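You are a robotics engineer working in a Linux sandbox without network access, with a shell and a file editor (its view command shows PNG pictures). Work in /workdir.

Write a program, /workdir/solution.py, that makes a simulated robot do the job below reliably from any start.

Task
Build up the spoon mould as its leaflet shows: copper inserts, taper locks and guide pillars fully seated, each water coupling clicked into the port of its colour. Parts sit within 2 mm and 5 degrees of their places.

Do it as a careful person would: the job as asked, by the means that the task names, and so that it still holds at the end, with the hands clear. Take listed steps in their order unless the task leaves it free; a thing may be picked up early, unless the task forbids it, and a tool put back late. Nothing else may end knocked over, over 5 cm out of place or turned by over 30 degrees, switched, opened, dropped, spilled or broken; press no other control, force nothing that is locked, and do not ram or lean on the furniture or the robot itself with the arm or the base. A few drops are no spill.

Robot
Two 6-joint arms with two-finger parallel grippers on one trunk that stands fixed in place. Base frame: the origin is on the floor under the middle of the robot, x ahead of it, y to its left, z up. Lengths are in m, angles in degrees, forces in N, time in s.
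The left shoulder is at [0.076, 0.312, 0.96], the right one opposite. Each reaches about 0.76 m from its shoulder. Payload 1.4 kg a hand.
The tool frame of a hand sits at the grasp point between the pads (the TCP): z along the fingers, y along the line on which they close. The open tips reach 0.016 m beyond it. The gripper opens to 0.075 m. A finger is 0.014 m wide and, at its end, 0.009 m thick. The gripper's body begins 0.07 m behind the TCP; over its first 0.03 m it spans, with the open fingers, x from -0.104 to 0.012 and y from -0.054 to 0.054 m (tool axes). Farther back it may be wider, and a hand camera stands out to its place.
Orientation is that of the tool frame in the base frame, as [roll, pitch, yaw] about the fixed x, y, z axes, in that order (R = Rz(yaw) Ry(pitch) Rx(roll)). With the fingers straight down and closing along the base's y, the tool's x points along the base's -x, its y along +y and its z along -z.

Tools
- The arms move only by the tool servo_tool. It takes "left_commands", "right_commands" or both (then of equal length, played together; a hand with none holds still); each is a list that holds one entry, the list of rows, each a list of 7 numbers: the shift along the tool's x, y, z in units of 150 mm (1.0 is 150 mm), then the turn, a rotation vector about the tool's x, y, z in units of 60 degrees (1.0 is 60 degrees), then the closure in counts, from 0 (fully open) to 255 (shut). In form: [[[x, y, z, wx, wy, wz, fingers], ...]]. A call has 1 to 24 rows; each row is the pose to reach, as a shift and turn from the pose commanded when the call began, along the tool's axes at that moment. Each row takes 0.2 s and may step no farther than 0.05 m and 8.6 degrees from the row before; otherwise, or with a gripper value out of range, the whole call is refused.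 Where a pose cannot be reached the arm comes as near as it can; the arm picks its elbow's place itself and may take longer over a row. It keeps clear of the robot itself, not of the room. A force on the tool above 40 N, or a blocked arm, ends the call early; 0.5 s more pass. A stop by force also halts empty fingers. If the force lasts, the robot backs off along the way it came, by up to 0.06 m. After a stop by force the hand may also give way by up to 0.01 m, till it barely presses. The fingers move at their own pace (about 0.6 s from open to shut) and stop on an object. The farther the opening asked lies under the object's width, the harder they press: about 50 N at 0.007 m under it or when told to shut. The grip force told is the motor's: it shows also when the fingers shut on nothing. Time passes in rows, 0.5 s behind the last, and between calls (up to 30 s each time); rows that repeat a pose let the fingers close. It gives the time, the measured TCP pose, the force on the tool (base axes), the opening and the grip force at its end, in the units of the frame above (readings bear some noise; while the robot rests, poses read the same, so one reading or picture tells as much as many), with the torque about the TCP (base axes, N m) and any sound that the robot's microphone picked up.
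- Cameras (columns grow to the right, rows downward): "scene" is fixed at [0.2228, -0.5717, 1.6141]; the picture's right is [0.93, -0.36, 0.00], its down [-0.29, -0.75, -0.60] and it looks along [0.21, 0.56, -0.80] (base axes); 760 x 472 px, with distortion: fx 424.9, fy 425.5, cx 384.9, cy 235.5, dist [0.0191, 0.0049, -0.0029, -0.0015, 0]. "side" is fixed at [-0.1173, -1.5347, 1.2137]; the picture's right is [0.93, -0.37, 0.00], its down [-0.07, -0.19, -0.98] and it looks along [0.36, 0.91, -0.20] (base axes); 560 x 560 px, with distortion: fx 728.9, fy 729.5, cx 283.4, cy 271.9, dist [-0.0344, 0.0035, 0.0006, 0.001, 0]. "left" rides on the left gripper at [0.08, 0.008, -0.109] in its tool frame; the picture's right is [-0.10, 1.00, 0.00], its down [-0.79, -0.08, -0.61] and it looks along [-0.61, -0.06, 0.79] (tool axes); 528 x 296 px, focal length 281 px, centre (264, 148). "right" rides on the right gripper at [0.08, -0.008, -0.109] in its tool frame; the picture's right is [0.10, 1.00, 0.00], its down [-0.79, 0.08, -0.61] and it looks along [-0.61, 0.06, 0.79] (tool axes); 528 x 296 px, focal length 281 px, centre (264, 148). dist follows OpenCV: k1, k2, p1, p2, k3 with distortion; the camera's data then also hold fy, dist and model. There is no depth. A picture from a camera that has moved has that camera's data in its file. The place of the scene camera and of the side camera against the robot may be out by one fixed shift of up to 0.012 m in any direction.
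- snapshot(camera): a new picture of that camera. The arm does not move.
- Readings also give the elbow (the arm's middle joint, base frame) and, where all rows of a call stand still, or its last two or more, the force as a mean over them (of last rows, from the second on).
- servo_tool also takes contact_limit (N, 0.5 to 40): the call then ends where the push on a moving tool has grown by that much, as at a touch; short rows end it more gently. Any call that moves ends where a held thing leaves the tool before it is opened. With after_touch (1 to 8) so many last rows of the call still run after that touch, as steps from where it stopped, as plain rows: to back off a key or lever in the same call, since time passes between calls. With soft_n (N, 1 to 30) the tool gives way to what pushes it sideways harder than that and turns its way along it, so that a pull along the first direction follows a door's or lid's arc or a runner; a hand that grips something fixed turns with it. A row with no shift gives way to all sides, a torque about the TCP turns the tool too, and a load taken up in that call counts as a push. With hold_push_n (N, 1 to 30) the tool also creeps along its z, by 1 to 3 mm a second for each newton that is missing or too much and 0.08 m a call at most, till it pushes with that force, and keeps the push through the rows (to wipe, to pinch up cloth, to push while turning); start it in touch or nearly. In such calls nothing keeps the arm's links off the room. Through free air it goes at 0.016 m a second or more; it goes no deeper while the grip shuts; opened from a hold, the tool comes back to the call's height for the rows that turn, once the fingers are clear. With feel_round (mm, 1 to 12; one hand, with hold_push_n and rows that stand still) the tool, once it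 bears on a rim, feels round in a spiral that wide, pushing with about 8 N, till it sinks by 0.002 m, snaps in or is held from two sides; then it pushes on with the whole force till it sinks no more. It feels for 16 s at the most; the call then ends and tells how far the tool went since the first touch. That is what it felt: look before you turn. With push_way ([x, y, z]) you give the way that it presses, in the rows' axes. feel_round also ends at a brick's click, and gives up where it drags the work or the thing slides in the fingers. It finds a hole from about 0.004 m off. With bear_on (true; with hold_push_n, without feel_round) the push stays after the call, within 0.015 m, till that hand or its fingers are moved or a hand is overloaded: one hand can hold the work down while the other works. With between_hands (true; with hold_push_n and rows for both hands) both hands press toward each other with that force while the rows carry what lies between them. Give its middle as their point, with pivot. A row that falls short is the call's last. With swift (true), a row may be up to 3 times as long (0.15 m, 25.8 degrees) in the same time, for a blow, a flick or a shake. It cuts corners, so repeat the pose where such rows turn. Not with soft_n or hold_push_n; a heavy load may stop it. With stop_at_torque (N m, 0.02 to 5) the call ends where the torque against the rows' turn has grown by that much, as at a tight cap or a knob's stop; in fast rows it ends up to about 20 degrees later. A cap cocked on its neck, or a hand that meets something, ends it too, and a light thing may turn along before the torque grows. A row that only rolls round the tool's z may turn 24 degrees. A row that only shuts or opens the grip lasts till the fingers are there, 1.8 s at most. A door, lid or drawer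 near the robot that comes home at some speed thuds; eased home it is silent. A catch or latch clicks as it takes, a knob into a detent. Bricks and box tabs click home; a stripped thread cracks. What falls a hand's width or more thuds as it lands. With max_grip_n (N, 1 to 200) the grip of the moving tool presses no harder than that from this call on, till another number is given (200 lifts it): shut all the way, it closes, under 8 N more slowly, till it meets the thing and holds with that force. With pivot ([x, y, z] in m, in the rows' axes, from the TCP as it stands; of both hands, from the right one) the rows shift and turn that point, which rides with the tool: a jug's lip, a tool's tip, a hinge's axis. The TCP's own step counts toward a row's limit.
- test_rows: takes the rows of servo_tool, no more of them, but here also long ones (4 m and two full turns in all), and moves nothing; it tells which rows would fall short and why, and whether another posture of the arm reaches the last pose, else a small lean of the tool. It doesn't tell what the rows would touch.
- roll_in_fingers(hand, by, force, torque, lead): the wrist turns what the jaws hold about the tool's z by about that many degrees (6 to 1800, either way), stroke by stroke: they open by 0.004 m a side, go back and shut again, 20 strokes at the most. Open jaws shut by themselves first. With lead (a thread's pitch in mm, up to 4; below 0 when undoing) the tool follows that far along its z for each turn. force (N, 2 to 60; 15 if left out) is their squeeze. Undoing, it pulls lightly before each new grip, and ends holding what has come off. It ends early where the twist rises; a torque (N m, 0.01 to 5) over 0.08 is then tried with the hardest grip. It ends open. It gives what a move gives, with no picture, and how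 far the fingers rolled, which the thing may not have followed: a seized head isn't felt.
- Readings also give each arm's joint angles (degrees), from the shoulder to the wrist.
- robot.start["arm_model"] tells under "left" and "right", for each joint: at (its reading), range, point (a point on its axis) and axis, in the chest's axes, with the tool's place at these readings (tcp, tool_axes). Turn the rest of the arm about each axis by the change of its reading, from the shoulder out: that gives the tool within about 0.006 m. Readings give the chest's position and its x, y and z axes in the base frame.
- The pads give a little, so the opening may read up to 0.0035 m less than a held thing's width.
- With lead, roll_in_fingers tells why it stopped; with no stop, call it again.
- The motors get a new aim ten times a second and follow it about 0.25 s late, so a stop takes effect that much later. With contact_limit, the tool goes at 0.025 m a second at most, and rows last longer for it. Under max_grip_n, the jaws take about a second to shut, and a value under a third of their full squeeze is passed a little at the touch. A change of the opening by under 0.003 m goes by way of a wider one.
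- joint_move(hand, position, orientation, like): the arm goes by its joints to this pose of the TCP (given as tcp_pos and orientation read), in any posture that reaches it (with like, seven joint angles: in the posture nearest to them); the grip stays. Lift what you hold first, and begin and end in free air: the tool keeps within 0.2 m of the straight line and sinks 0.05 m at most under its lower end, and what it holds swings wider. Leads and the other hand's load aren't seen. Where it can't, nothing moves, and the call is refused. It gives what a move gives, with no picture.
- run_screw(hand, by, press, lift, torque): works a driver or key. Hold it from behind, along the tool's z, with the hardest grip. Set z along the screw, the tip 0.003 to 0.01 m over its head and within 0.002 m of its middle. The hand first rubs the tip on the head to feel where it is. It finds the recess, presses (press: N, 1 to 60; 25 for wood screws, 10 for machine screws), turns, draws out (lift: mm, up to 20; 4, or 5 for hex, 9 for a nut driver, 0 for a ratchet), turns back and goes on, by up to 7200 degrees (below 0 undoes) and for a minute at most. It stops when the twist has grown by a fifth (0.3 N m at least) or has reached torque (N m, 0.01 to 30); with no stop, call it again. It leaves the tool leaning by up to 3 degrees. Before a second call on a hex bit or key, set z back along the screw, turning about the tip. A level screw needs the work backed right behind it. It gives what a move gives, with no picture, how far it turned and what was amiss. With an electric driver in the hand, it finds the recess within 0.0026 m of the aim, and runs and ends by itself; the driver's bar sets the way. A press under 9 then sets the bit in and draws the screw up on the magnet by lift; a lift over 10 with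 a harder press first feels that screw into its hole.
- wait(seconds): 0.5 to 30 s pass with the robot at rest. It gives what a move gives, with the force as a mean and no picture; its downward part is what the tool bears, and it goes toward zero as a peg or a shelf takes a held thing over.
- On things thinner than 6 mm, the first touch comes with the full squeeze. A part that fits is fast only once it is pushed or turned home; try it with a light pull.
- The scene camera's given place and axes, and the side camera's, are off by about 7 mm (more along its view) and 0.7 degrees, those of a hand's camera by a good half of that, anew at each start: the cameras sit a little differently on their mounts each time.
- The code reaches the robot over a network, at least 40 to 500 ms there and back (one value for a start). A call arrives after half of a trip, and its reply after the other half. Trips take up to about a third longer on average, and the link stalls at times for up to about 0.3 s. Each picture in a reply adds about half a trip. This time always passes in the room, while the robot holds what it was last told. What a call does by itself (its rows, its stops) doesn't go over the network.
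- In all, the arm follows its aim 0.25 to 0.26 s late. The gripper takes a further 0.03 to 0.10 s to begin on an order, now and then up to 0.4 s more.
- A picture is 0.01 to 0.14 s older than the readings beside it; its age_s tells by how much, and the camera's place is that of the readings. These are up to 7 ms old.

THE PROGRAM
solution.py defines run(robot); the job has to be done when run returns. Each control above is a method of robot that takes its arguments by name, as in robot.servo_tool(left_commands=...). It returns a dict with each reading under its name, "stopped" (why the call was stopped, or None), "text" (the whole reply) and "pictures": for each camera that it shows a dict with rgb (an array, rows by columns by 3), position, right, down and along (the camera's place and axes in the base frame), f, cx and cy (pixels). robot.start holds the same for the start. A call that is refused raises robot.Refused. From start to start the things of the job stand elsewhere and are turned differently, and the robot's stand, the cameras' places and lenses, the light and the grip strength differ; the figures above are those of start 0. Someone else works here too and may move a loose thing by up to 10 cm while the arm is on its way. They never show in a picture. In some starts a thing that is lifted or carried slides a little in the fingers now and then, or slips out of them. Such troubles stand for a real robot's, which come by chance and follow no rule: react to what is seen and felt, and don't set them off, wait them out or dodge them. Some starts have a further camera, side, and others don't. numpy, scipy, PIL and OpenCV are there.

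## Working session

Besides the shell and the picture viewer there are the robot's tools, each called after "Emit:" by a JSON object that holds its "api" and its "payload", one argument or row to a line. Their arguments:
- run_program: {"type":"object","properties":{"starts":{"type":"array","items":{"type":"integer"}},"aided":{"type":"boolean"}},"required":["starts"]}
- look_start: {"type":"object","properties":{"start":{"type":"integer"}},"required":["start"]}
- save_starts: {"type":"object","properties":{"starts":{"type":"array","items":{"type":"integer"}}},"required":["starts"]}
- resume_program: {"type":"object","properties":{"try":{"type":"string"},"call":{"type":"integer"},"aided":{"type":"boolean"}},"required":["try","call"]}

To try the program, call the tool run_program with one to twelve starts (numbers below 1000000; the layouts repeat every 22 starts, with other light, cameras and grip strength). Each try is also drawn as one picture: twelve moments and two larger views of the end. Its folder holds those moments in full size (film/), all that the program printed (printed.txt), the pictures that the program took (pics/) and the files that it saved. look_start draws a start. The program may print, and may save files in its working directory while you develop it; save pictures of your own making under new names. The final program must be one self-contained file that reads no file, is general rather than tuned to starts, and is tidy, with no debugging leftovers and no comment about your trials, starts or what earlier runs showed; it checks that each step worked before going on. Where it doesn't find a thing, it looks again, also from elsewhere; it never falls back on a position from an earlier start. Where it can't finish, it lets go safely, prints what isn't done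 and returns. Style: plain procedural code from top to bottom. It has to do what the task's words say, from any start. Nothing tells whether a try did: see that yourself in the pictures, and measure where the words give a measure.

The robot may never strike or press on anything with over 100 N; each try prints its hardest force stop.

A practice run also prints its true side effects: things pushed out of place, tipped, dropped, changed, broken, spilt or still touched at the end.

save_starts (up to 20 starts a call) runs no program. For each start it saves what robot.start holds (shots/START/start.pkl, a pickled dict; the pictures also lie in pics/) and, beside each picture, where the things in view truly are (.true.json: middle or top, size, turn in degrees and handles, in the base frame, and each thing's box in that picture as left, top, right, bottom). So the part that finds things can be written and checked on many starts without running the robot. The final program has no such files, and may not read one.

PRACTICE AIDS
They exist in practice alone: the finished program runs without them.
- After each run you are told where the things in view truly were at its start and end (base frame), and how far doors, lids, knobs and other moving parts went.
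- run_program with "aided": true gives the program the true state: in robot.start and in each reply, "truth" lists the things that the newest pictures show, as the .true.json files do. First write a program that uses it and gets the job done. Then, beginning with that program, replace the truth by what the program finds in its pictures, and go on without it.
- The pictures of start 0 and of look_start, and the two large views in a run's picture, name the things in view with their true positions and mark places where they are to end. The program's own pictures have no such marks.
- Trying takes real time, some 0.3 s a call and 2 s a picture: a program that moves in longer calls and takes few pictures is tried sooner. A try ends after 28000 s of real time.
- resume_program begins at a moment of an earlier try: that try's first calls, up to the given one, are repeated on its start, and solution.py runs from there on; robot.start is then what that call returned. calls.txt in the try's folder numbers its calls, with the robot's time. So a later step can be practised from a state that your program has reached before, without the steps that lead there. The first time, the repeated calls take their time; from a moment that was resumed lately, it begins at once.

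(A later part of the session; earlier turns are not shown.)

```bash
cd /workdir && cat src/3_see.py src/4_mould.py src/5_parts.py
```

```text
# ---------------------------------------------------------------- pictures and edge fitting

# Corners of one finger in the tool's frame with the grip shut (mm), and the edges that show against the room.
FINGER = np.array([[7, 0, 16], [7, 2.6, 16], [-7, 0, 16], [7, 7.3, -10.6], [7, 22.5, -47], [-42, 1.4, -27.3],
                   [7, 24, -72], [7, 2, -72], [-78, 2, -72]], float)
FINGER_EDGES = [(1, 3, 10, -1), (3, 4, 12, -1), (0, 2, 4, 1), (2, 5, 14, 1), (0, 1, 1, -1)]


def make_view(picture):
    rgb = picture['rgb']
    focal = np.array([picture['f'], picture.get('fy', picture['f'])])
    centre = np.array([picture['cx'], picture['cy']]) - 0.5
    if picture.get('dist') is not None:
        K = np.array([[focal[0], 0, centre[0]], [0, focal[1], centre[1]], [0, 0, 1]])
        rgb = cv2.undistort(rgb, K, np.array(picture['dist'], float))
    axes = Rotation.from_matrix(np.array([picture['right'], picture['down'], picture['along']]).T).as_matrix()
    free = np.zeros(rgb.shape[:2], np.uint8)
    free[3:-3, 3:-3] = 1
    image = cv2.GaussianBlur(np.sqrt(rgb.astype(np.float32) * 255), (0, 0), 0.6)
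    return Record(rgb=rgb, image=image, ridges=edge_field(image, 0.8, 1.3), free=free, focal=focal, centre=centre,
                  pose=frame(axes, picture['position']))


def edge_field(image, before, after):
    """Edge direction (as a doubled angle) weighted by a saturating edge strength."""
    smooth = cv2.GaussianBlur(image, (0, 0), before)
    gx, gy = cv2.Sobel(smooth, -1, 1, 0) / 8, cv2.Sobel(smooth, -1, 0, 1) / 8
    a, b = (gx * gx - gy * gy).sum(2), 2 * (gx * gy).sum(2)
    return cv2.GaussianBlur(np.dstack([a, b]) / (np.hypot(a, b) + 25)[..., None], (0, 0), after)


def project(view, points):
    local = apply(inverse(view.pose), points)
    return local[..., :2] / np.maximum(local[..., 2:], 0.005) * view.focal + view.centre


def sample(image, pixels):
    """Values of an image at pixel places of any shape; zero outside."""
    flat = pixels.reshape(-1, 2).astype(np.float32)
    padded = np.pad(flat, ((0, 1024 - len(flat) % 1024), (0, 0))).reshape(-1, 1024, 2)
    values = cv2.remap(image, padded, None, cv2.INTER_LINEAR)
    return values.reshape(-1, *image.shape[2:])[:len(flat)].reshape(*pixels.shape[:-1], *image.shape[2:])


def cover(view, points, margin=4):
    """Take the picture of a convex body out of what a view may use."""
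    hull = cv2.convexHull(np.clip(project(view, points), -4000, 4000).round().astype(np.int32))
    cv2.fillConvexPoly(view.free, hull, 0)
    cv2.polylines(view.free, [hull], True, 0, 2 * margin)


def corners(low, high):
    return np.array([[x, y, z] for x in (low[0], high[0]) for y in (low[1], high[1]) for z in (low[2], high[2])], float)


def cover_fingers(view, margin):
    half = view.width / MM / 2
    bar = corners((-10, half - 36, -100), (9, half + 24, -64)) * [1, view.arm.side, 1]
    finger = FINGER + [0, half, 0]
    for body in (finger[[0, 1, 2, 3, 5]], finger[[0, 3, 4, 5, 6, 7, 8]]):
        for mirror in (1, -1):
            cover(view, apply(view.pose @ inverse(view.arm.mount), body * [1, mirror, 1] * MM), margin)
    for body in (bar, corners((-30, -50, -95), (8, 50, -73))):
        cover(view, apply(view.pose @ inverse(view.arm.mount), body * MM), margin)


def hand_view(arm, margin=4):
    view = make_view(S.robot.snapshot(camera=arm.name)['pictures'][arm.name])
    view.arm, view.q, view.width, view.pose = arm, arm.q, arm.width, tool_pose(arm) @ arm.mount
    if margin:
        cover_fingers(view, margin)
    keep(view) #DEV
    return view


def line(a, b, count, sign=0):
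    """Edge points as rows of place (mm), direction and sign: 1 if it is brighter on the right of the way."""
    a, b = np.array(a, float), np.array(b, float)
    along = 0.06 + 0.88 * (np.arange(count) + 0.5) / count
    return np.c_[a + (b - a) * along[:, None], np.tile((b - a) / length(b - a), (count, 1)), np.full(count, sign)]


def loop(points, z, spacing, sign=0):
    pairs = zip(points, np.roll(points, -1, 0))
    return np.vstack([line([*a, z], [*b, z], max(2, round(math.dist(a, b) / spacing)), sign) for a, b in pairs])


def oblong(low, high, z, spacing, sign=0):
    return loop(np.array([low[:2], (high[0], low[1]), high[:2], (low[0], high[1])]), z, spacing, sign)


def ring(centre, radius, count, sign=0):
    a = np.arange(count) * 2 * math.pi / count
    spokes = np.c_[np.cos(a), np.sin(a), 0 * a]
    return np.c_[centre + radius * spokes, np.cross(UP, spokes), np.full(count, sign)]


def hidden_by(boxes, points, eye):
    """Which points lie behind any of these boxes, seen from the eye."""
    way = eye - points + 1e-9
    hidden = np.zeros(points.shape[:-1], bool)
    for low, high in boxes:
        a, b = (np.array(low) - points) / way, (np.array(high) - points) / way
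        hidden |= np.maximum(np.minimum(a, b).max(-1), 0) < np.minimum(np.maximum(a, b).min(-1), 1)
    return hidden


def edge_pixels(view, outline, pose):
    """A thing's edge points in space and in the picture, with their normals there and their signs."""
    edges = outline(apply(inverse(pose), view.pose[:3, 3]) / MM)
    points = apply(pose, edges[:, :3] * MM)
    pixels = project(view, points)
    way = project(view, points + 1e-4 * edges[:, 3:6] @ pose[:3, :3].T) - pixels
    way /= length(way)[:, None] + 1e-12
    return points, pixels, np.c_[-way[:, 1], way[:, 0]], edges[:, 6]


def match_edges(view, pixels, normals, signs, reach):
    """Distance along each normal to the likeliest edge within reach, and how far to trust it."""
    steps = np.arange(-reach - 1, reach + 1.01, 0.5)
    rays = pixels[:, None] + normals[:, None] * steps[:, None]
    across = (normals[:, ::-1] * [1, -1])[:, None]
    profile = sum(sample(view.image, rays + across * k) for k in (-1, 0, 1)) / 3
    change = profile[:, 2:] - profile[:, :-2]
    size, steps = length(change), steps[2:-2]
    peak = (size[:, 1:-1] >= size[:, 2:]) & (size[:, 1:-1] > size[:, :-2])
    peak &= (change.sum(2)[:, 1:-1] * signs[:, None] >= 0) & (sample(view.free, rays[:, 2:-2]) > 0)
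    merit = peak * np.sqrt(size[:, 1:-1]) * np.exp(-0.5 * (steps / reach) ** 2)
    best, each = merit.argmax(1), np.arange(len(pixels))
    before, top, after = size[each, best], size[each, best + 1], size[each, best + 2]
    distance = steps[best] + 0.25 * np.clip((before - after) / np.minimum(before - 2 * top + after, -1e-6), -1, 1)
    return distance, (merit.max(1) > 0) * np.clip((top - 2) / 6, 0, 1)


def fit(views, outline, pose, axes, spread, reaches=(5, 4, 3, 2, 2)):
    """Move a thing till its edges lie on those in the views.

    It turns about and shifts along `axes`; spread says how far it is expected to (3 angles, 3 lengths).
    """
    prior = np.diag(1 / np.r_[np.radians(spread[:3]), spread[3:]] ** 2)
    start, total = inverse(axes) @ pose, np.zeros(6)
    for reach in reaches:
        rates, gaps, trust, worth = [], [], [], []
        for view in views:
            points, pixels, normals, signs = edge_pixels(view, outline, pose)
            gap, weight = match_edges(view, pixels, normals, signs, reach)
            local = apply(inverse(view.pose), points)
            depth = np.maximum(local[:, 2:], 0.005)
            slope = normals * view.focal / depth
            slope = np.c_[slope, -(slope * local[:, :2] / depth).sum(1)] @ view.pose[:3, :3].T @ axes[:3, :3]
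            shown = sample(view.free, pixels) > 0
            rates.append(np.c_[np.cross(apply(inverse(axes), points) - total[3:], slope), slope][shown])
            gaps.append(gap[shown])
            trust.append(weight[shown])
            worth.append(weight[shown] / (1 + shown.sum() / 40))
        (rates, gaps, trust, worth), step = map(np.concatenate, (rates, gaps, trust, worth)), np.zeros(6)
        for _ in range(6):
            weight = worth / (1 + ((gaps - rates @ step) / (reach / 2.5)) ** 2) ** 2 / 0.6 ** 2
            information = rates.T @ (rates * weight[:, None])
            step = np.linalg.solve(information + prior, rates.T @ (weight * gaps) - prior @ total)
        total = total + step
        pose = axes @ twist(total) @ start
    share = (trust * (np.abs(gaps) < 1.0)).sum() / max(len(gaps), 1)
    return Record(pose=pose, share=share, count=len(gaps), information=information, moved=total)


def edge_scores(view, outline, pose, moves):
    """For each of many rigid moves of a thing: the summed edge support, and the number of points in view."""
    points, _, normals, _ = edge_pixels(view, outline, pose)
    pixels = project(view, apply_each(moves, points))
    doubled = np.c_[normals[:, 0] ** 2 - normals[:, 1] ** 2, 2 * normals[:, 0] * normals[:, 1]]
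    shown = sample(view.free, pixels)
    return ((sample(view.ridges, pixels) * doubled).sum(2) * shown).sum(1), shown.sum(1)


def move_grid(axes, *ranges):
    """Rigid moves on a grid of three turns (degrees) about and three shifts along these axes."""
    grid = np.stack(np.meshgrid(*ranges, indexing='ij'), -1).reshape(-1, 6)
    moves = np.tile(np.eye(4), (len(grid), 1, 1))
    moves[:, :3, :3] = Rotation.from_rotvec(grid[:, :3], degrees=True).as_matrix()
    moves[:, :3, 3] = grid[:, 3:]
    return axes @ moves @ inverse(axes)


def span(limit, step):
    return np.arange(-round(limit / step), round(limit / step) + 1) * step


def search(views, outline, pose, moves, axes, spread, tries=4):
    """Fit from the best supported of the moves; return the fit that explains most edges."""
    score = sum(edge_scores(view, outline, pose, moves)[0] for view in views)
    probe = np.vstack([edge_pixels(views[0], outline, pose)[0][::9], axes[:3, 3] + 0.1 * axes[:3, 2]])
    pixels = project(views[0], apply_each(moves, probe))
    fits = []
    for _ in range(tries):
        best = score.argmax()
        fits.append(fit(views, outline, moves[best] @ pose, moves[best] @ axes, spread, (6, 4, 3, 2, 2)))
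        score[np.median(length(pixels - pixels[best]), axis=1) < 4] = -1e9
    return max(fits, key=lambda found: found.share * found.count)


# ---------------------------------------------------------------- the mould and the calibration

# Solid blocks of the mould and the two racks beside it: low and high corner, mm.
PLATE = ((-90, -122, -40), (90, 122, 0))
RUNNER = ((-48.2, -12.9, 0), (48.2, 12.9, 10.9))
MANIFOLD = ((-44.4, 127.6, -40), (44.4, 168, -5.9))
BED = ((-90, -146, -40), (90, 171, -26.2))
RACKS = [((-100, -248.6, -40), (100, -200, -13.6)), ((-3.2, 214.1, -40), (93.4, 255, -20))]
# The next work place: its rig, its leaflet and its hoses.
NEIGHBOURS = [((15, -800, -40), (130, -338, 35)), ((150, -800, -40), (360, -410, 230)), ((-195, -800, -40), (-40, -415, -24))]
TABLE_LOW, TABLE_HIGH = np.array([-235, -420]), np.array([300, 315])
COUPLINGS = ('red', 'blue')
SEAT_DEPTH = {'insert': 0.013, 'lock': 0.012, 'red': 0.014, 'blue': 0.014, 'pillar': 0.026, 'thick': 0.026}


def new_places():
    """Where the parts go, in the order of the leaflet; mouth is the middle of the opening (mm)."""
    rows = [('insert', (x, y, 0)) for x in (31, -31) for y in (47, -47)]
    rows += [('lock', (72, 0, 0)), ('lock', (-72, 0, 0)), ('red', (24, 147.8, -5.9)), ('blue', (-24, 147.8, -5.9))]
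    rows += [('pillar', (66, 102, 0)), ('pillar', (66, -102, 0)), ('pillar', (-66, 102, 0)), ('thick', (-66, -102, 0))]
    return [Record(kind=kind, mouth=np.array(mouth, float), part=None, misses=0) for kind, mouth in rows]


def mouth_pose(place):
    """A part's pose just as it enters its place."""
    return frame(rot_z(math.copysign(90, place.mouth[1])), place.mouth * MM)


def seat_pose(place):
    return shifted(mouth_pose(place), -UP * SEAT_DEPTH[place.kind])


def rim(edges, chamfer, eye):
    """The dark edge of a chamfered opening: the chamfer's foot where its face shows, else its top."""
    inward = np.cross(UP, edges[:, 3:6])
    shows = ((eye - edges[:, :3]) * (inward + UP)).sum(1) > 0
    edges[:, :3] -= chamfer * np.where(shows[:, None], UP, inward)
    return edges


def mould_outline(eye):
    """The edges of the mould, its racks and the parts that are home, as far as they show from the eye."""
    edges = [oblong(*PLATE, 0, 9), oblong(*RUNNER, RUNNER[1][2], 8), oblong(*MANIFOLD, MANIFOLD[1][2], 8, -1),
             oblong(*BED, BED[1][2], 12)] + [oblong(low, high, high[2], 12, -1) for low, high in RACKS]
    blocks = [RUNNER, MANIFOLD, (PLATE[0], (90, 122, -3))] + RACKS
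    for place in S.places:
        x, y, _ = place.mouth
        if place.kind == 'insert':
            sides = oblong((x - 19.2, y - 31.2), (x + 19.2, y + 31.2), 0, 6.5, 1)
            sides = sides[(sides[:, :2] - [x, y]) @ [-1, 1] * np.sign(y) < 40]
            edges.append(sides if place.part else rim(sides, 1.5, eye))
        elif place.kind in COUPLINGS:
            edges.append(ring(place.mouth, 15.1, 18, 1))
        elif not place.part:
            edges.append(rim(ring(place.mouth, 7.9 if place.kind == 'pillar' else 9.9, 16, 1), 1.3, eye))
        if place.part:
            R, foot = seat_pose(place)[:3, :3], seat_pose(place)[:3, 3] / MM
            own = place.part.shape.outline((eye - foot) @ R)[::2]
            own = own[own[:, 2] > SEAT_DEPTH[place.kind] / MM - 0.1]
            edges.append(np.c_[own[:, :3] @ R.T + foot, own[:, 3:6] @ R.T, own[:, 6]])
            core = [1, 1, 1] if place.kind == 'insert' else [0.7, 0.7, 1]
            blocks += [np.sort(np.multiply(box, core) @ R.T, 0) + foot for box in place.part.shape.boxes]
    edges = np.vstack(edges)
    return edges[~hidden_by([(np.add(low, 0.3), np.add(high, -0.3)) for low, high in blocks], edges[:, :3], eye)]


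def find_mould(view):
    """The mould's pose in the base frame from a fixed camera's picture, or None."""
    cell, half = 0.003, 54
    x, y = np.meshgrid(np.arange(0.1, 1.0, cell), np.arange(-0.6, 0.6, cell))
    above = sample(view.image, project(view, np.dstack([x, y, np.full_like(x, PLATE_HEIGHT)])))
    field = edge_field(above, 0.3, 0.6)
    edges = mould_outline(np.array([0, 0, 1000.0]))
    edges = edges[np.abs(edges[:, 2]) < 3]
    found = []
    for yaw in range(-90, 90, 3):
        cells = np.round(edges[:, :3] @ rot_z(yaw).T * MM / cell).astype(int) + half
        way = edges[:, 3:6] @ rot_z(yaw).T
        pattern = np.zeros((2 * half + 1, 2 * half + 1, 2), np.float32)
        pattern[cells[:, 1], cells[:, 0]] = np.c_[way[:, 1] ** 2 - way[:, 0] ** 2, -2 * way[:, 0] * way[:, 1]]
        _, score, _, (i, j) = cv2.minMaxLoc(cv2.matchTemplate(field, pattern, cv2.TM_CCORR))
        for flip in (0, 180):
            pose = frame(rot_z(yaw + flip), [x[0, i + half], y[j + half, 0], PLATE_HEIGHT])
            found.append((score / len(edges) + 0.3 * np.clip(port_contrast(view, pose), -0.3, 0.3), pose))
    pose = max(found, key=lambda pair: pair[0])[1]
    best = fit([view], mould_outline, pose, pose, [0.7, 0.7, 3, 0.01, 0.01, 0.005], (3, 2, 2, 1.5))
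    S.log.append(('mould', best.share, port_contrast(view, best.pose))) #DEV
    return best.pose if best.share > 0.45 and port_contrast(view, best.pose) > 0.1 else None


def port_contrast(view, pose):
    """How much redder the red port's ring is than the blue one's."""
    colours = [sample(view.image, project(view, apply(pose, ring(place.mouth, 11, 16)[:, :3] * MM))).mean(0)
               for place in S.places if place.kind in COUPLINGS]
    red, blue = [(c[0] - c[2]) / (c.mean() + 1) for c in colours]
    return red - blue


def finger_outline(eye):
    return np.vstack([line((FINGER[a] + [0, 37.5, 0]) * [1, m, 1], (FINGER[b] + [0, 37.5, 0]) * [1, m, 1], count, sign * m)
                      for m in (1, -1) for a, b, count, sign in FINGER_EDGES])


def measure_mount(arm, views):
    """Where the camera sits on the hand, from pictures of the open fingers. False if they are not found."""
    bare = [Record(**{**vars(view), 'pose': arm.mount, 'free': np.ones_like(view.free)}) for view in views]
    axes = frame(arm.mount[:3, :3])
    moves = move_grid(axes, 0, 0, 0, span(0.010, MM), span(0.010, MM), span(0.018, 3 * MM))
    found = search(bare, finger_outline, np.eye(4), moves, axes, [0.3, 0.3, 0.3, 0.005, 0.005, 0.008], 2)
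    S.log.append(('mount', arm.name, found.share)) #DEV
    if found.share > 0.6:
        arm.mount = inverse(found.pose) @ arm.mount
    return found.share > 0.6


def sight_mould(view, doubts):
    """Correct a hand view's pose by the mould in it, searching ever wider (degrees). Returns the fit, or None."""
    for doubt in doubts:
        moves = move_grid(view.pose, span(doubt, 0.5), span(doubt, 0.5), span(0.7 * doubt, 2), 0, 0, 0)
        spread = np.repeat([1, 0.005], 3) * (0.6 if doubt < 4 else 3)
        found = search([view], mould_outline, np.eye(4), moves, view.pose, spread, min(8, len(moves)))
        found = fit([view], mould_outline, found.pose, view.pose, spread) if doubt else found
        S.log.append(('sight', view.arm.name, doubt, found.share, found.count, untwist(inverse(view.pose) @ found.pose @ view.pose))) #DEV
        if found.share > 0.7 and found.count > (35 if doubt < 4 else 100):
            view.pose = inverse(found.pose) @ view.pose
            return found
    return None


def calibrate(arm):
    """Fit where an arm stands, its joint offsets and the set of its hand to its sightings of the mould."""
    usual = np.r_[0, math.radians(-0.93), np.zeros(13), -0.0018, 0, -0.0021]
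    spread = np.r_[np.radians([0.5, 0.6, 1.5]), 0.012, 0.012, 0.003, [1.8] * 6, np.radians([0.2] * 3), [0.001] * 3]
    shoulder = frame(p=[0.06, 0.3 * arm.side, 0.96])

    def misfit(scaled):
        x = usual + scaled * spread
        arm.base = twist(np.r_[0, 0, x[2:6]]) @ S.base @ shoulder @ frame(turn([x[0], x[1], 0])) @ inverse(shoulder)
        arm.offset, arm.wrist = x[6:12], twist(x[12:])
        errors = []
        for sight in arm.sights:
            gap = inverse(sight.pose) @ unfixed_pose(arm, sight.q) @ arm.mount
            error = sight.weight @ np.r_[cv2.Rodrigues(gap[:3, :3])[0].ravel(), gap[:3, 3]]
            errors.append(error / (1 + (error @ error) / 30) ** 0.25)
        return np.concatenate(errors + [scaled])

    arm.calibration = least_squares(misfit, arm.calibration, method='lm', max_nfev=200, xtol=1e-4, ftol=1e-4).x
    misfit(arm.calibration)


# ---------------------------------------------------------------- the parts

def turned_outline(profile, sign):
    """Outline of a turned part with this profile of (height, radius), mm. The outside is to the right of the way."""
    heights, radii = np.array(profile, float).T
    slopes = np.arctan2(np.diff(radii), np.diff(heights) + 1e-9)
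    bulges = np.diff(np.r_[math.pi / 2, slopes, -math.pi / 2]) < -0.3
    rims = np.vstack([ring((0, 0, z), r, max(14, round(3 * r))) for z, r in zip(heights[bulges], radii[bulges])])
    depths = np.linspace(-1, 1, 49)[:, None] ** 3 * 40 + np.linspace(-1, 1, 49)[:, None] * 20

    def outline(eye):
        edges, out = [rims], [rims[:, :3] * [1, 1, 0]]
        for (z0, r0), (z1, r1) in zip(profile, profile[1:]):
            cosine = (r0 + (r1 - r0) / max(z1 - z0, 1e-6) * (eye[2] - z0)) / max(length(eye[:2]), 1e-6)
            if z1 - z0 > 2.9 and abs(cosine) < 1:
                for way in (1, -1):
                    spoke = rot_z(bearing(eye) + way * math.degrees(math.acos(cosine)))[:, 0]
                    edges.append(line(spoke * r0 + UP * z0, spoke * r1 + UP * z1, max(3, round((z1 - z0) / 2.5)), 0))
                    out.append(np.tile(spoke, (len(edges[-1]), 1)))
        edges, out = np.vstack(edges), np.vstack(out)
        sight = (edges[:, :3] - eye) / length(edges[:, :3] - eye)[:, None]
        rays = edges[:, None, :3] + sight[:, None] * depths
        inside = length(rays[..., :2]) < np.interp(rays[..., 2], heights + 1e-6 * np.arange(len(heights)), radii, 0, 0) - 0.3
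        edges[:, 3:6] *= np.sign((np.cross(sight, edges[:, 3:6]) * out).sum(1) + 1e-9)[:, None]
        edges[:, 6] = sign
        return edges[~inside.any(1)]

    return outline


def turned_shape(profile, bodies, weight, sign=0):
    """bodies are the plain cylinders that stand for it when keeping clear: bottom, top and radius."""
    points = np.vstack([ring((0, 0, z), r, 10)[:, :3] for a, b, r in bodies for z in np.linspace(a, b, 2 + int(b - a) // 10)])
    return Record(outline=turned_outline(profile, sign), points=points * MM, weight=weight, height=profile[-1][0] * MM,
                  bodies=bodies, boxes=[((-r, -r, a), (r, r, b)) for a, b, r in bodies])


def pillar_shape(r, weight):
    profile = [(0, r - 1.5), (1.5, r), (26, r), (26, r + 3), (30, r + 3), (30, r), (68, r), (74.5, r - 1.3), (76, r - 2.8)]
    return turned_shape(profile, [(0, 26, r), (26, 30, r + 3), (30, 76, r)], weight)


def coupling_shape():
    profile = [(0, 3.6), (1.5, 4.8), (14, 4.8), (14, 8.8), (15, 9.4), (31, 9.4), (32, 8.7), (32, 4.7), (37, 4.7), (38, 3.9),
               (41, 3.9), (42, 4.4), (45.2, 4.4), (46, 3.8)]
    return turned_shape(profile, [(0, 14, 5), (14, 32, 10), (32, 46, 4.5)], 0.4)


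# An insert seen from above, with its bowl towards +x (mm).
INSERT = np.array([(-31, -19), (31, -19), (31, 8.5), (20.5, 19), (-31, 19)], float)
INSERT_HEIGHT = 24
BOWL = np.array([(-27, 4.2), (-11.5, 6.8), (-5, 11), (5, 12.7), (15, 11), (22, 6.5), (25, 0)])
BOWL_EDGES = loop(np.vstack([BOWL, BOWL[-2::-1] * [1, -1]]), INSERT_HEIGHT, 4)


def insert_outline(eye):
    ways = np.roll(INSERT, -1, 0) - INSERT
    facing = ((eye[:2] - INSERT) * ways[:, ::-1] * [1, -1]).sum(1) > 0
    edges = [BOWL_EDGES] if eye[2] > INSERT_HEIGHT + 0.3 * length(eye) else []
    for i, (a, b) in enumerate(zip(INSERT, np.roll(INSERT, -1, 0))):
        for z, seen in ((INSERT_HEIGHT, eye[2] > INSERT_HEIGHT), (0.8, eye[2] < 0)):
            if seen or facing[i]:
                edges.append(line([*a, z], [*b, z], round(math.dist(a, b) / 3.5)))
        if facing[i] != facing[i - 1]:
            edges.append(line([*a, 0], [*a, INSERT_HEIGHT], 8))
    return np.vstack(edges)


def insert_shape():
    box = ((-31, -19, 0), (31, 19, INSERT_HEIGHT))
    points = np.vstack([loop(INSERT, z, 9)[:, :3] for z in (0, 12, 24)] + [np.c_[INSERT, np.full(5, z)] for z in (0, 24)])
    return Record(outline=insert_outline, points=points * MM, weight=4.0, height=INSERT_HEIGHT * MM, boxes=[box])


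SHAPES = {'insert': insert_shape(), 'red': coupling_shape(), 'blue': coupling_shape(),
          'lock': turned_shape([(0, 8.5), (1.3, 9.8), (12, 9.8), (12, 12.9), (22.5, 12.9), (22.5, 10), (33.5, 7.7), (34.5, 7)],
                               [(0, 12, 10), (12, 22, 13.5), (22, 35, 10.5)], 1.0, 1),
          'pillar': pillar_shape(8, 1.2), 'thick': pillar_shape(10, 1.8)}
```

```bash
cd /workdir && cat src/6_room.py src/7_find.py
```

```text
# ---------------------------------------------------------------- keeping clear

# The robot's beam and the feet of its arms, with a berth (base frame, mm).
TRUNK = [((-100, -460, 600), (195, 460, 850)), ((-30, 220, 850), (150, 380, 1040)), ((-30, -380, 850), (150, -220, 1040))]
# The leaflet's face in a frame of its own, whose z runs up the sheet from the middle of its lower edge.
LEAFLET, LEAFLET_LEAN = ((0, -210, 0), (60, 210, 297)), 27


def filled(low, high, spacing):
    """Points all over the faces of a box."""
    axes = [np.linspace(a, b, max(2, math.ceil((b - a) / spacing) + 1)) for a, b in zip(low, high)]
    points = np.stack(np.meshgrid(*axes), -1).reshape(-1, 3)
    return points[((points == low) | (points == high)).any(1)]


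def finger_points():
    """Points on the wedge of one finger (mm)."""
    points = []
    for z in (16, 11, 6, 0, -6, -13, -21, -30, -42, -55, -70):
        far, thick = max(-7 - 1.1 * (16 - z), -100), np.interp(z, [-47, -11, 16], [23, 9.5, 8])
        points += [(x, y, z) for x in np.linspace(7, far, min(3 + (16 - z) // 9, 8)) for y in (0, thick)]
    return np.array(points)


FINGER_POINTS = finger_points()
# The gripper's body, its neck, its motor, the camera's stalk and the camera.
BODY_POINTS = np.vstack([filled((-104, -55, -100), (12, 55, -65), 18), filled((-76, -32, -138), (-12, 32, -119), 22),
                         filled((-76, -95, -205), (-12, 95, -138), 28), filled((14, -10, -126), (80, 10, -114), 20),
                         filled((-20, -11, -17), (20, 11, -1), 14) @ rot_y(-38).T[[1, 0, 2]] + [80, 0, -109]])


def fingers_at(width):
    finger = FINGER_POINTS * MM + [0, width / 2, 0]
    return np.vstack([finger, finger * [1, -1, 1]])


def hand_points(width):
    return np.vstack([fingers_at(width), BODY_POINTS * MM])


def block(pose, low, high, round_=False):
    """An obstacle: a box in a frame of its own (mm), or the upright cylinder inside that box."""
    middle = apply(pose, np.add(low, high) / 2 * MM)
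    return Record(inward=inverse(frame(pose[:3, :3], middle)), middle=middle, half=np.subtract(high, low) / 2 * MM, round=round_)


def arm_blocks(arm):
    """An arm as obstacles, with the berth that the robot itself insists on."""
    M, (elbow, wrist, _) = tool_pose(arm), links(arm.side, arm.q)
    along = rot_z(bearing(wrist - elbow)) @ rot_y(-math.degrees(math.asin((wrist - elbow)[2] / FOREARM)))
    return [block(M, (-130, -100, -260), (40, 100, -45)), block(M, (-70, -70, -45), (30, 70, 40)),
            block(M, (40, -45, -150), (125, 45, -75)), block(arm.base @ frame(along, elbow), (-60, -65, -75), (310, 65, 65))]


def part_blocks(part):
    return [block(part.pose, *box, part.kind != 'insert') for box in part.shape.boxes]


def fixtures():
    things = [block(np.eye(4), *box) for box in [PLATE, RUNNER, MANIFOLD, BED] + RACKS + NEIGHBOURS]
    return things + [block(S.base, *box) for box in TRUNK] + ([] if S.leaflet is None else [block(S.leaflet, *LEAFLET)])


def bodies(*without):
    return [body for part in S.parts if part.pose is not None and all(part is not one for one in without)
            for body in part_blocks(part)]


def scenery(without=None):
    return fixtures() + bodies(without)


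def obstacles(arm, without=None):
    """All that an arm has to keep clear of."""
    return scenery(without) + arm_blocks(other_arm(arm))


def hidden(things, points, eye):
    """Which points lie behind any of these things, seen from the eye."""
    middle, behind = points.mean(0), np.zeros(len(points), bool)
    size, way = length(points - middle).max(), eye - middle
    for thing in things:
        nearest = middle + way * np.clip((thing.middle - middle) @ way / (way @ way), 0, 1)
        if length(thing.middle - nearest) < length(thing.half) + size:
            behind |= hidden_by([(MM - thing.half, thing.half - MM)], apply(thing.inward, points), apply(thing.inward, eye))
    return behind


def distances(thing, points):
    out = np.abs(apply(thing.inward, points)) - thing.half
    if thing.round:
        out = np.stack([length(out[..., :2] + thing.half[:2]) - thing.half[0], out[..., 2]], -1)
    return length(np.maximum(out, 0)) + np.minimum(out.max(-1), 0)


def clearance(points, things, enough=0.03, floor=TABLE):
    """Smallest distance from the points to the table or a thing, up to what is enough."""
    least = min(enough, points[:, 2].min() - floor)
    low, high = points.min(0), points.max(0)
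    for thing in things:
        if length(np.clip(thing.middle, low, high) - thing.middle) < length(thing.half) + least:
            least = min(least, distances(thing, points).min())
    return least


def carried_points(arm):
    points = hand_points(arm.width)
    return points if arm.held is None else np.vstack([points, apply(arm.held.in_hand, arm.held.shape.points)])


def upright_path(arm, q, rise):
    """Joint angles on the way up from these, drawing in where the elbow would else get too straight; or None."""
    M, path = tool_pose(arm, q), []
    inward = rot_z(bearing(shoulder_of(arm) - M[:3, 3]))[:, 0]
    for height in np.linspace(0, rise, 1 + math.ceil(rise / 0.025))[1:]:
        choices = (reach_near(arm, shifted(M, UP * height + inward * draw)) for draw in np.arange(0, 0.07, 0.003))
        path.append(next((one for one in choices if one is not None and one[2] > min(EASY_ELBOW, q[2] + 100 * height)), None))
    return None if any(one is None for one in path) else path


def route(arm, goal):
    """Up, across and down to the goal's joint angles, no higher than the things on the way demand."""
    here, there, points, things = tool_pose(arm), tool_pose(arm, goal), carried_points(arm), obstacles(arm, arm.held)
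    ends = [clearance(apply(M, points), things) for M in (here, there)]
    best, best_room = joint_line(arm.q, goal), -1.0
    floor = TABLE + 0.062 * (length((there - here)[:2, 3]) > 0.06)
    for height in np.arange(min(here[2, 3], there[2, 3]), 0.26, 0.02):
        up, down = (upright_path(arm, q, max(0.0, height - M[2, 3])) for q, M in ((arm.q, here), (goal, there)))
        if up is None or down is None:
            continue
        start, end = ([arm.q] + up)[-1], ([goal] + down)[-1]
        room = min(clearance(apply(tool_pose(arm, q), points), things, floor=floor) for q in [start] + joint_line(start, end, 2.5))
        if room > best_room:
            best, best_room = up + joint_line(start, end) + ([goal] + down)[-2::-1], room
        if room > 0.022 or (room > 0.8 * min(ends) > 0.004 and np.abs(end - start).max() < 6):
            break
    return best


def travel(arm, M):
    """Take a hand to a pose, with the other arm out of the way unless it holds a part.

    Rows count from the robot's own aim, which may creep; the closing joint move pins it down again.
    """
    if other_arm(arm).held is None:
        park(other_arm(arm))
    arm.fix = frame(p=-UP * SAG * (arm.held.shape.weight if arm.held else 0))
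    follow(arm, route(arm, reach(arm, M)))
    joint_move(arm, arm.aim)


def rest_joints(arm):
    return backward(arm.side, frame(hand_axes(0, 0), [0.25, 0.42 * arm.side, 1.0]))


def parked(arm):
    return np.abs(arm.q - rest_joints(arm)).max() < 6


def park(arm):
    if not parked(arm):
        follow(arm, route(arm, rest_joints(arm)))


def viewpoint(arm, target, distance, steepness, swing=0.0, heading=None, across=(0, 0, 0)):
    """A pose of the hand from which its camera sees the target clear of the fingers, or None.

    It looks down by about `steepness`, along `heading` or else turned by `swing` from straight out,
    and squarely to the direction `across`.
    """
    heading = bearing(target - shoulder_of(arm)) + swing if heading is None else heading
    grid = np.meshgrid(heading + span(90, 15), np.arange(-40, 66, 5), span(90, 30), span(0.45, 0.45), (0.85, 1, 1.15, 1.3, 1.5, 1.8))
    headings, tilts, rolls, asides, scales = (x.ravel() for x in grid)
    hands = np.tile(np.eye(4), (len(tilts), 1, 1))
    hands[:, :3, :3] = Rotation.from_euler('ZYZ', np.c_[headings, 180 - tilts, rolls], degrees=True).as_matrix()
    rays = np.einsum('nij,nj->ni', (hands @ arm.mount)[:, :3, :3], np.c_[asides, -0.22 + 0 * asides, 1 + 0 * asides])
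    rays /= length(rays)[:, None]
    eyes = target - rays * distance * scales[:, None]
    hands[:, :3, 3] = eyes - (hands @ arm.mount)[:, :3, 3]
    slopes, turns = np.degrees(np.arcsin(-rays[:, 2])), np.degrees(np.arctan2(*(rays @ rot_z(heading))[:, 1::-1].T))
    cost = np.abs(turns) * math.cos(math.radians(steepness)) / 14 + np.abs(slopes - steepness) / 10 + np.abs(scales - 1) / 0.2
    cost += np.abs(rolls) / 45 + np.abs(asides) / 0.35 + 25 * np.abs(rays @ across)
    cost += 5 * hidden_by([PLATE, MANIFOLD] + RACKS, eyes / MM, target / MM)
    q, spare = true_joints(arm, hands)
    possible = np.flatnonzero((spare.min(1) > 5) & (q[:, 2] > EASY_ELBOW) & (slopes > 10))
    points, things = carried_points(arm), obstacles(arm, arm.held)
    for M in hands[possible[np.argsort(cost[possible])[:400]]]:
        if clearance(apply(M, points), things, 0.05) > S.caution:
            return M
    return None


# ---------------------------------------------------------------- finding things on the table

UNSEEN, OTHER, GREEN, STEEL, COPPER, DARK, RED, BLUE = range(8)
SURE = 0.62
# For each kind: its colour, and points inside it (mm) that show in that colour from all sides.
COLOURS = {'insert': (COPPER, [(x, y, 13) for x in (-21, 0, 19) for y in (-10, 10)]),
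           'lock': (DARK, [(0, 0, 7), (0, 0, 17), (0, 0, 26)]),
           'red': (RED, [(0, 0, 20), (0, 0, 24)]), 'blue': (BLUE, [(0, 0, 20), (0, 0, 24)]),
           'pillar': (STEEL, [(0, 0, 28), (0, 0, 66), (0, 0, 72)]), 'thick': (STEEL, [(0, 0, 28), (0, 0, 66), (0, 0, 72)])}
LYING_LEANS = {'lock': (90,), 'red': (62, 90, 118), 'blue': (62, 90, 118), 'pillar': (94,), 'thick': (94,)}


def tints(view):
    """Redness, blueness and brightness of each pixel, as logarithms."""
    c = np.log(cv2.GaussianBlur(view.rgb.astype(np.float32), (0, 0), 0.7) + 6)
    return np.dstack([c[..., 0] - c[..., 1], c[..., 2] - c[..., 1], c[..., 1]])


def table_grid(step, height=0.0):
    x, y = np.meshgrid(*(np.arange(a * MM, b * MM, step) for a, b in zip(TABLE_LOW, TABLE_HIGH)), indexing='ij')
    return np.c_[x.ravel(), y.ravel(), np.full(x.size, TABLE + height)]


def in_sight(view, points, things):
    seen = (sample(view.free, project(view, points)) > 0) & (apply(inverse(view.pose), points)[:, 2] > 0.04)
    if seen.any():
        seen[seen] = ~hidden(things, points[seen], view.pose[:3, 3])
    return seen


def table_colour(views):
    """The table's tints in these views of one camera."""
    points, things = table_grid(0.01), scenery()
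    points = points[points[:, 0] < 0.1]
    return np.median(np.vstack([sample(tints(view), project(view, points[in_sight(view, points, things)])) for view in views]), 0)


def label(view):
    """Sort a view's pixels by their colour against the table's."""
    red, blue, light = np.moveaxis(tints(view) - view.arm.table, 2, 0)
    view.labels = np.select([red > 0.75, (red < -0.2) & (blue - red > 0.55), (light < -1.05) & (np.abs(red) < 0.4) & (blue < 0.45),
                             (red > 0.24) & (blue < 0.04), (np.abs(red) > 0.3) | (np.abs(blue) > 0.3), red + blue > 0.09],
                            [RED, BLUE, DARK, COPPER, OTHER, STEEL], GREEN).astype(np.uint8)


def colours_at(views, points, things):
    """The colour that each view shows at each point."""
    found = np.zeros((len(views), len(points)), int)
    for row, view in zip(found, views):
        seen = in_sight(view, points, things)
        columns, rows = project(view, points[seen]).round().astype(int).T
        row[seen] = view.labels[rows, columns]
    return found


def find_leaflet(views):
    """The leaflet's pose, from where the green of the table ends at its edges."""
    rims = [((0, y, 0), (0, 0, 5)) for y in range(-200, 201, 25)]
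    rims += [((0, 210 * way, z), (0, -5 * way, 0)) for way in (1, -1) for z in range(8, 70, 12)]
    places, inward = np.array(rims).transpose(1, 0, 2) * MM
    things = [block(np.eye(4), *box) for box in [PLATE] + RACKS + NEIGHBOURS]
    middle = np.array([0.0, 0.15, 0.0])
    for limits, steps in (((9, 0.056, 0.16), (3, 0.008, 0.01)), ((2, 0.006, 0.015), (1, 0.002, 0.003))):
        grid = middle + np.stack(np.meshgrid(*map(span, limits, steps)), -1).reshape(-1, 3)
        poses = np.array([frame(rot_z(yaw) @ rot_y(LEAFLET_LEAN), (x, y, TABLE)) for yaw, x, y in grid])
        inner, outer = (colours_at(views, apply_each(poses, places + way * inward).reshape(-1, 3), things) for way in (1, -1))
        score = ((inner == STEEL) & (outer == GREEN)).reshape(len(views), len(grid), -1).sum((0, 2))
        middle = grid[score.argmax()]
    S.log.append(('leaflet', middle, score.max())) #DEV
    return poses[score.argmax()]


def heart(kind):
    """The point of a part that shows its colour most surely."""
    return {'insert': 13, 'lock': 17, 'red': 22, 'blue': 22}.get(kind, 70) * MM * UP


def rests(kind, fallen):
    """The poses in which a part can rest with its heart above the origin."""
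    if kind == 'insert':
        turns = [np.eye(3), rot_x(90), rot_x(-90), rot_x(180), rot_y(90), rot_y(-90)] if fallen else [np.eye(3)]
    else:
        turns = [rot_y(tilt) for tilt in LYING_LEANS[kind]] if fallen else [np.eye(3)]
    poses = []
    for R in turns:
        middle, low = R @ heart(kind), (SHAPES[kind].points @ R.T)[:, 2].min()
        yaws = range(0, 360 if fallen else 180, 15) if fallen or kind == 'insert' else [0]
        poses += [frame(rot_z(yaw)) @ frame(R, -np.r_[middle[:2], low]) for yaw in yaws]
    return poses


def open_outline(shape, pose, things):
    """A part's outline without the edges that other things hide when it is near this pose."""
    def outline(eye):
        edges = shape.outline(eye)
        return edges[~hidden(things, apply(pose, edges[:, :3] * MM), apply(pose, eye * MM))]
    return outline


def colour_share(views, kind, poses, things):
    """For each pose of a part, how well the views agree with its colour."""
    colour, probes = COLOURS[kind]
    points = apply_each(poses, np.array(probes) * MM)
    found = colours_at(views, points.reshape(-1, 3), things).reshape(len(views), len(poses), -1)
    return ((found == colour).sum((0, 2)) / ((found != UNSEEN).sum((0, 2)) + 0.5 * len(probes)))


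def nearest_views(views, point, things, count):
    seeing = [view for view in views if in_sight(view, point[None], things)[0]]
    return sorted(seeing, key=lambda view: length(view.pose[:3, 3] - point))[:count]


def floor_under(points):
    """Height of what a part would rest on at these places."""
    heights = np.full(len(points), TABLE)
    pockets = [(place.mouth - (19, 31, 0), place.mouth + (19, 31, 11 if place.part else -13)) for place in S.places[:4]]
    for low, high in [BED, PLATE, MANIFOLD, RUNNER] + RACKS + pockets:
        heights[((points[:, :2] > np.array(low[:2]) * MM) & (points[:, :2] < np.array(high[:2]) * MM)).all(1)] = high[2] * MM
    return heights


def open_cells(step):
    """Places where a loose part may be."""
    cells = table_grid(step)
    sheet = apply(inverse(S.leaflet), cells)
    cells[:, 2] = floor_under(cells)
    return cells[(sheet[:, 0] < 0) | (np.abs(sheet[:, 1]) > 0.212)]


def guesses(views, kind, fallen, things, cells):
    """Likely poses of a part of this kind over these cells, the best first."""
    shape, postures, colour = SHAPES[kind], rests(kind, fallen), COLOURS[kind][0]
    rises = np.array([apply(pose, heart(kind))[2] for pose in postures])
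    found = colours_at(views, cells + UP * rises.mean(), things)
    cells = cells[(found == colour).sum(0) / ((found != UNSEEN).sum(0) + 0.5) > 0.4]
    tiles, best = np.floor(cells / [0.04, 0.04, 0.005]), []
    for tile in np.unique(tiles, axis=0):
        spots = cells[(tiles == tile).all(1)]
        near = nearest_views(views, spots.mean(0) + UP * rises.mean(), things, 6)
        poses = np.array([[shifted(posture, spot) for spot in spots] for posture in postures])
        shares = colour_share(views, kind, poses.reshape(-1, 4, 4), things).reshape(poses.shape[:2])
        for row, share in zip(poses, shares):
            good = share > max(0.35, 0.7 * shares.max())
            if near and good.any():
                middle = row[good][good.sum() // 2]
                outline = open_outline(shape, middle, things)
                support, count = sum(np.array(edge_scores(view, outline, middle, row[good] @ inverse(middle))) for view in near)
                score = support / (count + 30)
                best.append((score.max(), row[good][score.argmax()]))
    return sorted(best, key=lambda pair: -pair[0])


def fit_part(views, kind, pose, things, loose=False):
    """Fit a resting part to the views; loose if it may lean on something."""
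    middle = apply(pose, heart(kind))
    near = nearest_views(views, middle, things, 8)
    if not near:
        return Record(kind=kind, pose=pose, share=0.0, count=0, merit=0.0, colour=0.0, views=0)
    tip, rise = (8, 0.003) if loose else (0.1, 0.0005)
    found = fit(near, open_outline(SHAPES[kind], pose, things), pose, frame(p=middle), [tip, tip, 8, 0.004, 0.004, rise], (4, 3, 2, 2))
    found.kind, found.shape, found.views = kind, SHAPES[kind], len(near)
    found.colour = colour_share(views, kind, found.pose[None], things)[0]
    found.merit = found.share * found.count / (found.count + 20) * min(1, found.colour / 0.5)
    return found


def variants(kind, pose):
    """Other readings of the same edges: the other way round, or the other size of pillar."""
    centre = frame(p=UP * {'red': 0.023, 'blue': 0.023}.get(kind, SHAPES[kind].height / 2))
    turns = [rot_z(180), rot_x(180), rot_y(180)] if kind == 'insert' else [rot_x(180)]
    poses = [pose] + [pose @ centre @ frame(R) @ inverse(centre) for R in turns]
    poses = [other for other in poses if lean(pose) > 20 or lean(other) < 20]
    return [(name, other) for name in (('pillar', 'thick') if kind == 'pillar' else (kind,)) for other in poses]


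def find_parts(views, kind, fallen, count, cells):
    """Up to so many parts of a kind that no known part accounts for, the surest first."""
    things, found = scenery(), []
    candidates = [pose for score, pose in guesses(views, kind, fallen, things, cells) if score > 0.04]
    for _ in range(count + 10):
        bodies = [body for one in S.parts + found if one.pose is not None for body in part_blocks(one)]
        candidates = [pose for pose in candidates if clearance(apply(pose, SHAPES[kind].points), bodies, floor=-1) > -0.003]
        if not candidates or sum(one.merit > SURE for one in found) >= count:
            break
        close = [length(apply(pose, heart(kind)) - apply(candidates[0], heart(kind))) < 0.012 for pose in candidates]
        rivals = [pose for pose, near in zip(candidates, close) if near][:4]
        candidates = [pose for pose, near in zip(candidates, close) if not near]
        rough = max((fit_part(views, kind, pose, things, fallen) for pose in rivals), key=lambda one: one.merit)
        if rough.merit > 0.3:
            fits = [fit_part(views, name, pose, things, fallen) for name, pose in variants(kind, rough.pose)]
            fits.sort(key=lambda one: -one.merit)
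            fits[0].fits = fits #DEV
            found += fits[:1] if fits[0].merit > 0.4 else []
    return sorted(found, key=lambda one: -one.merit)
```

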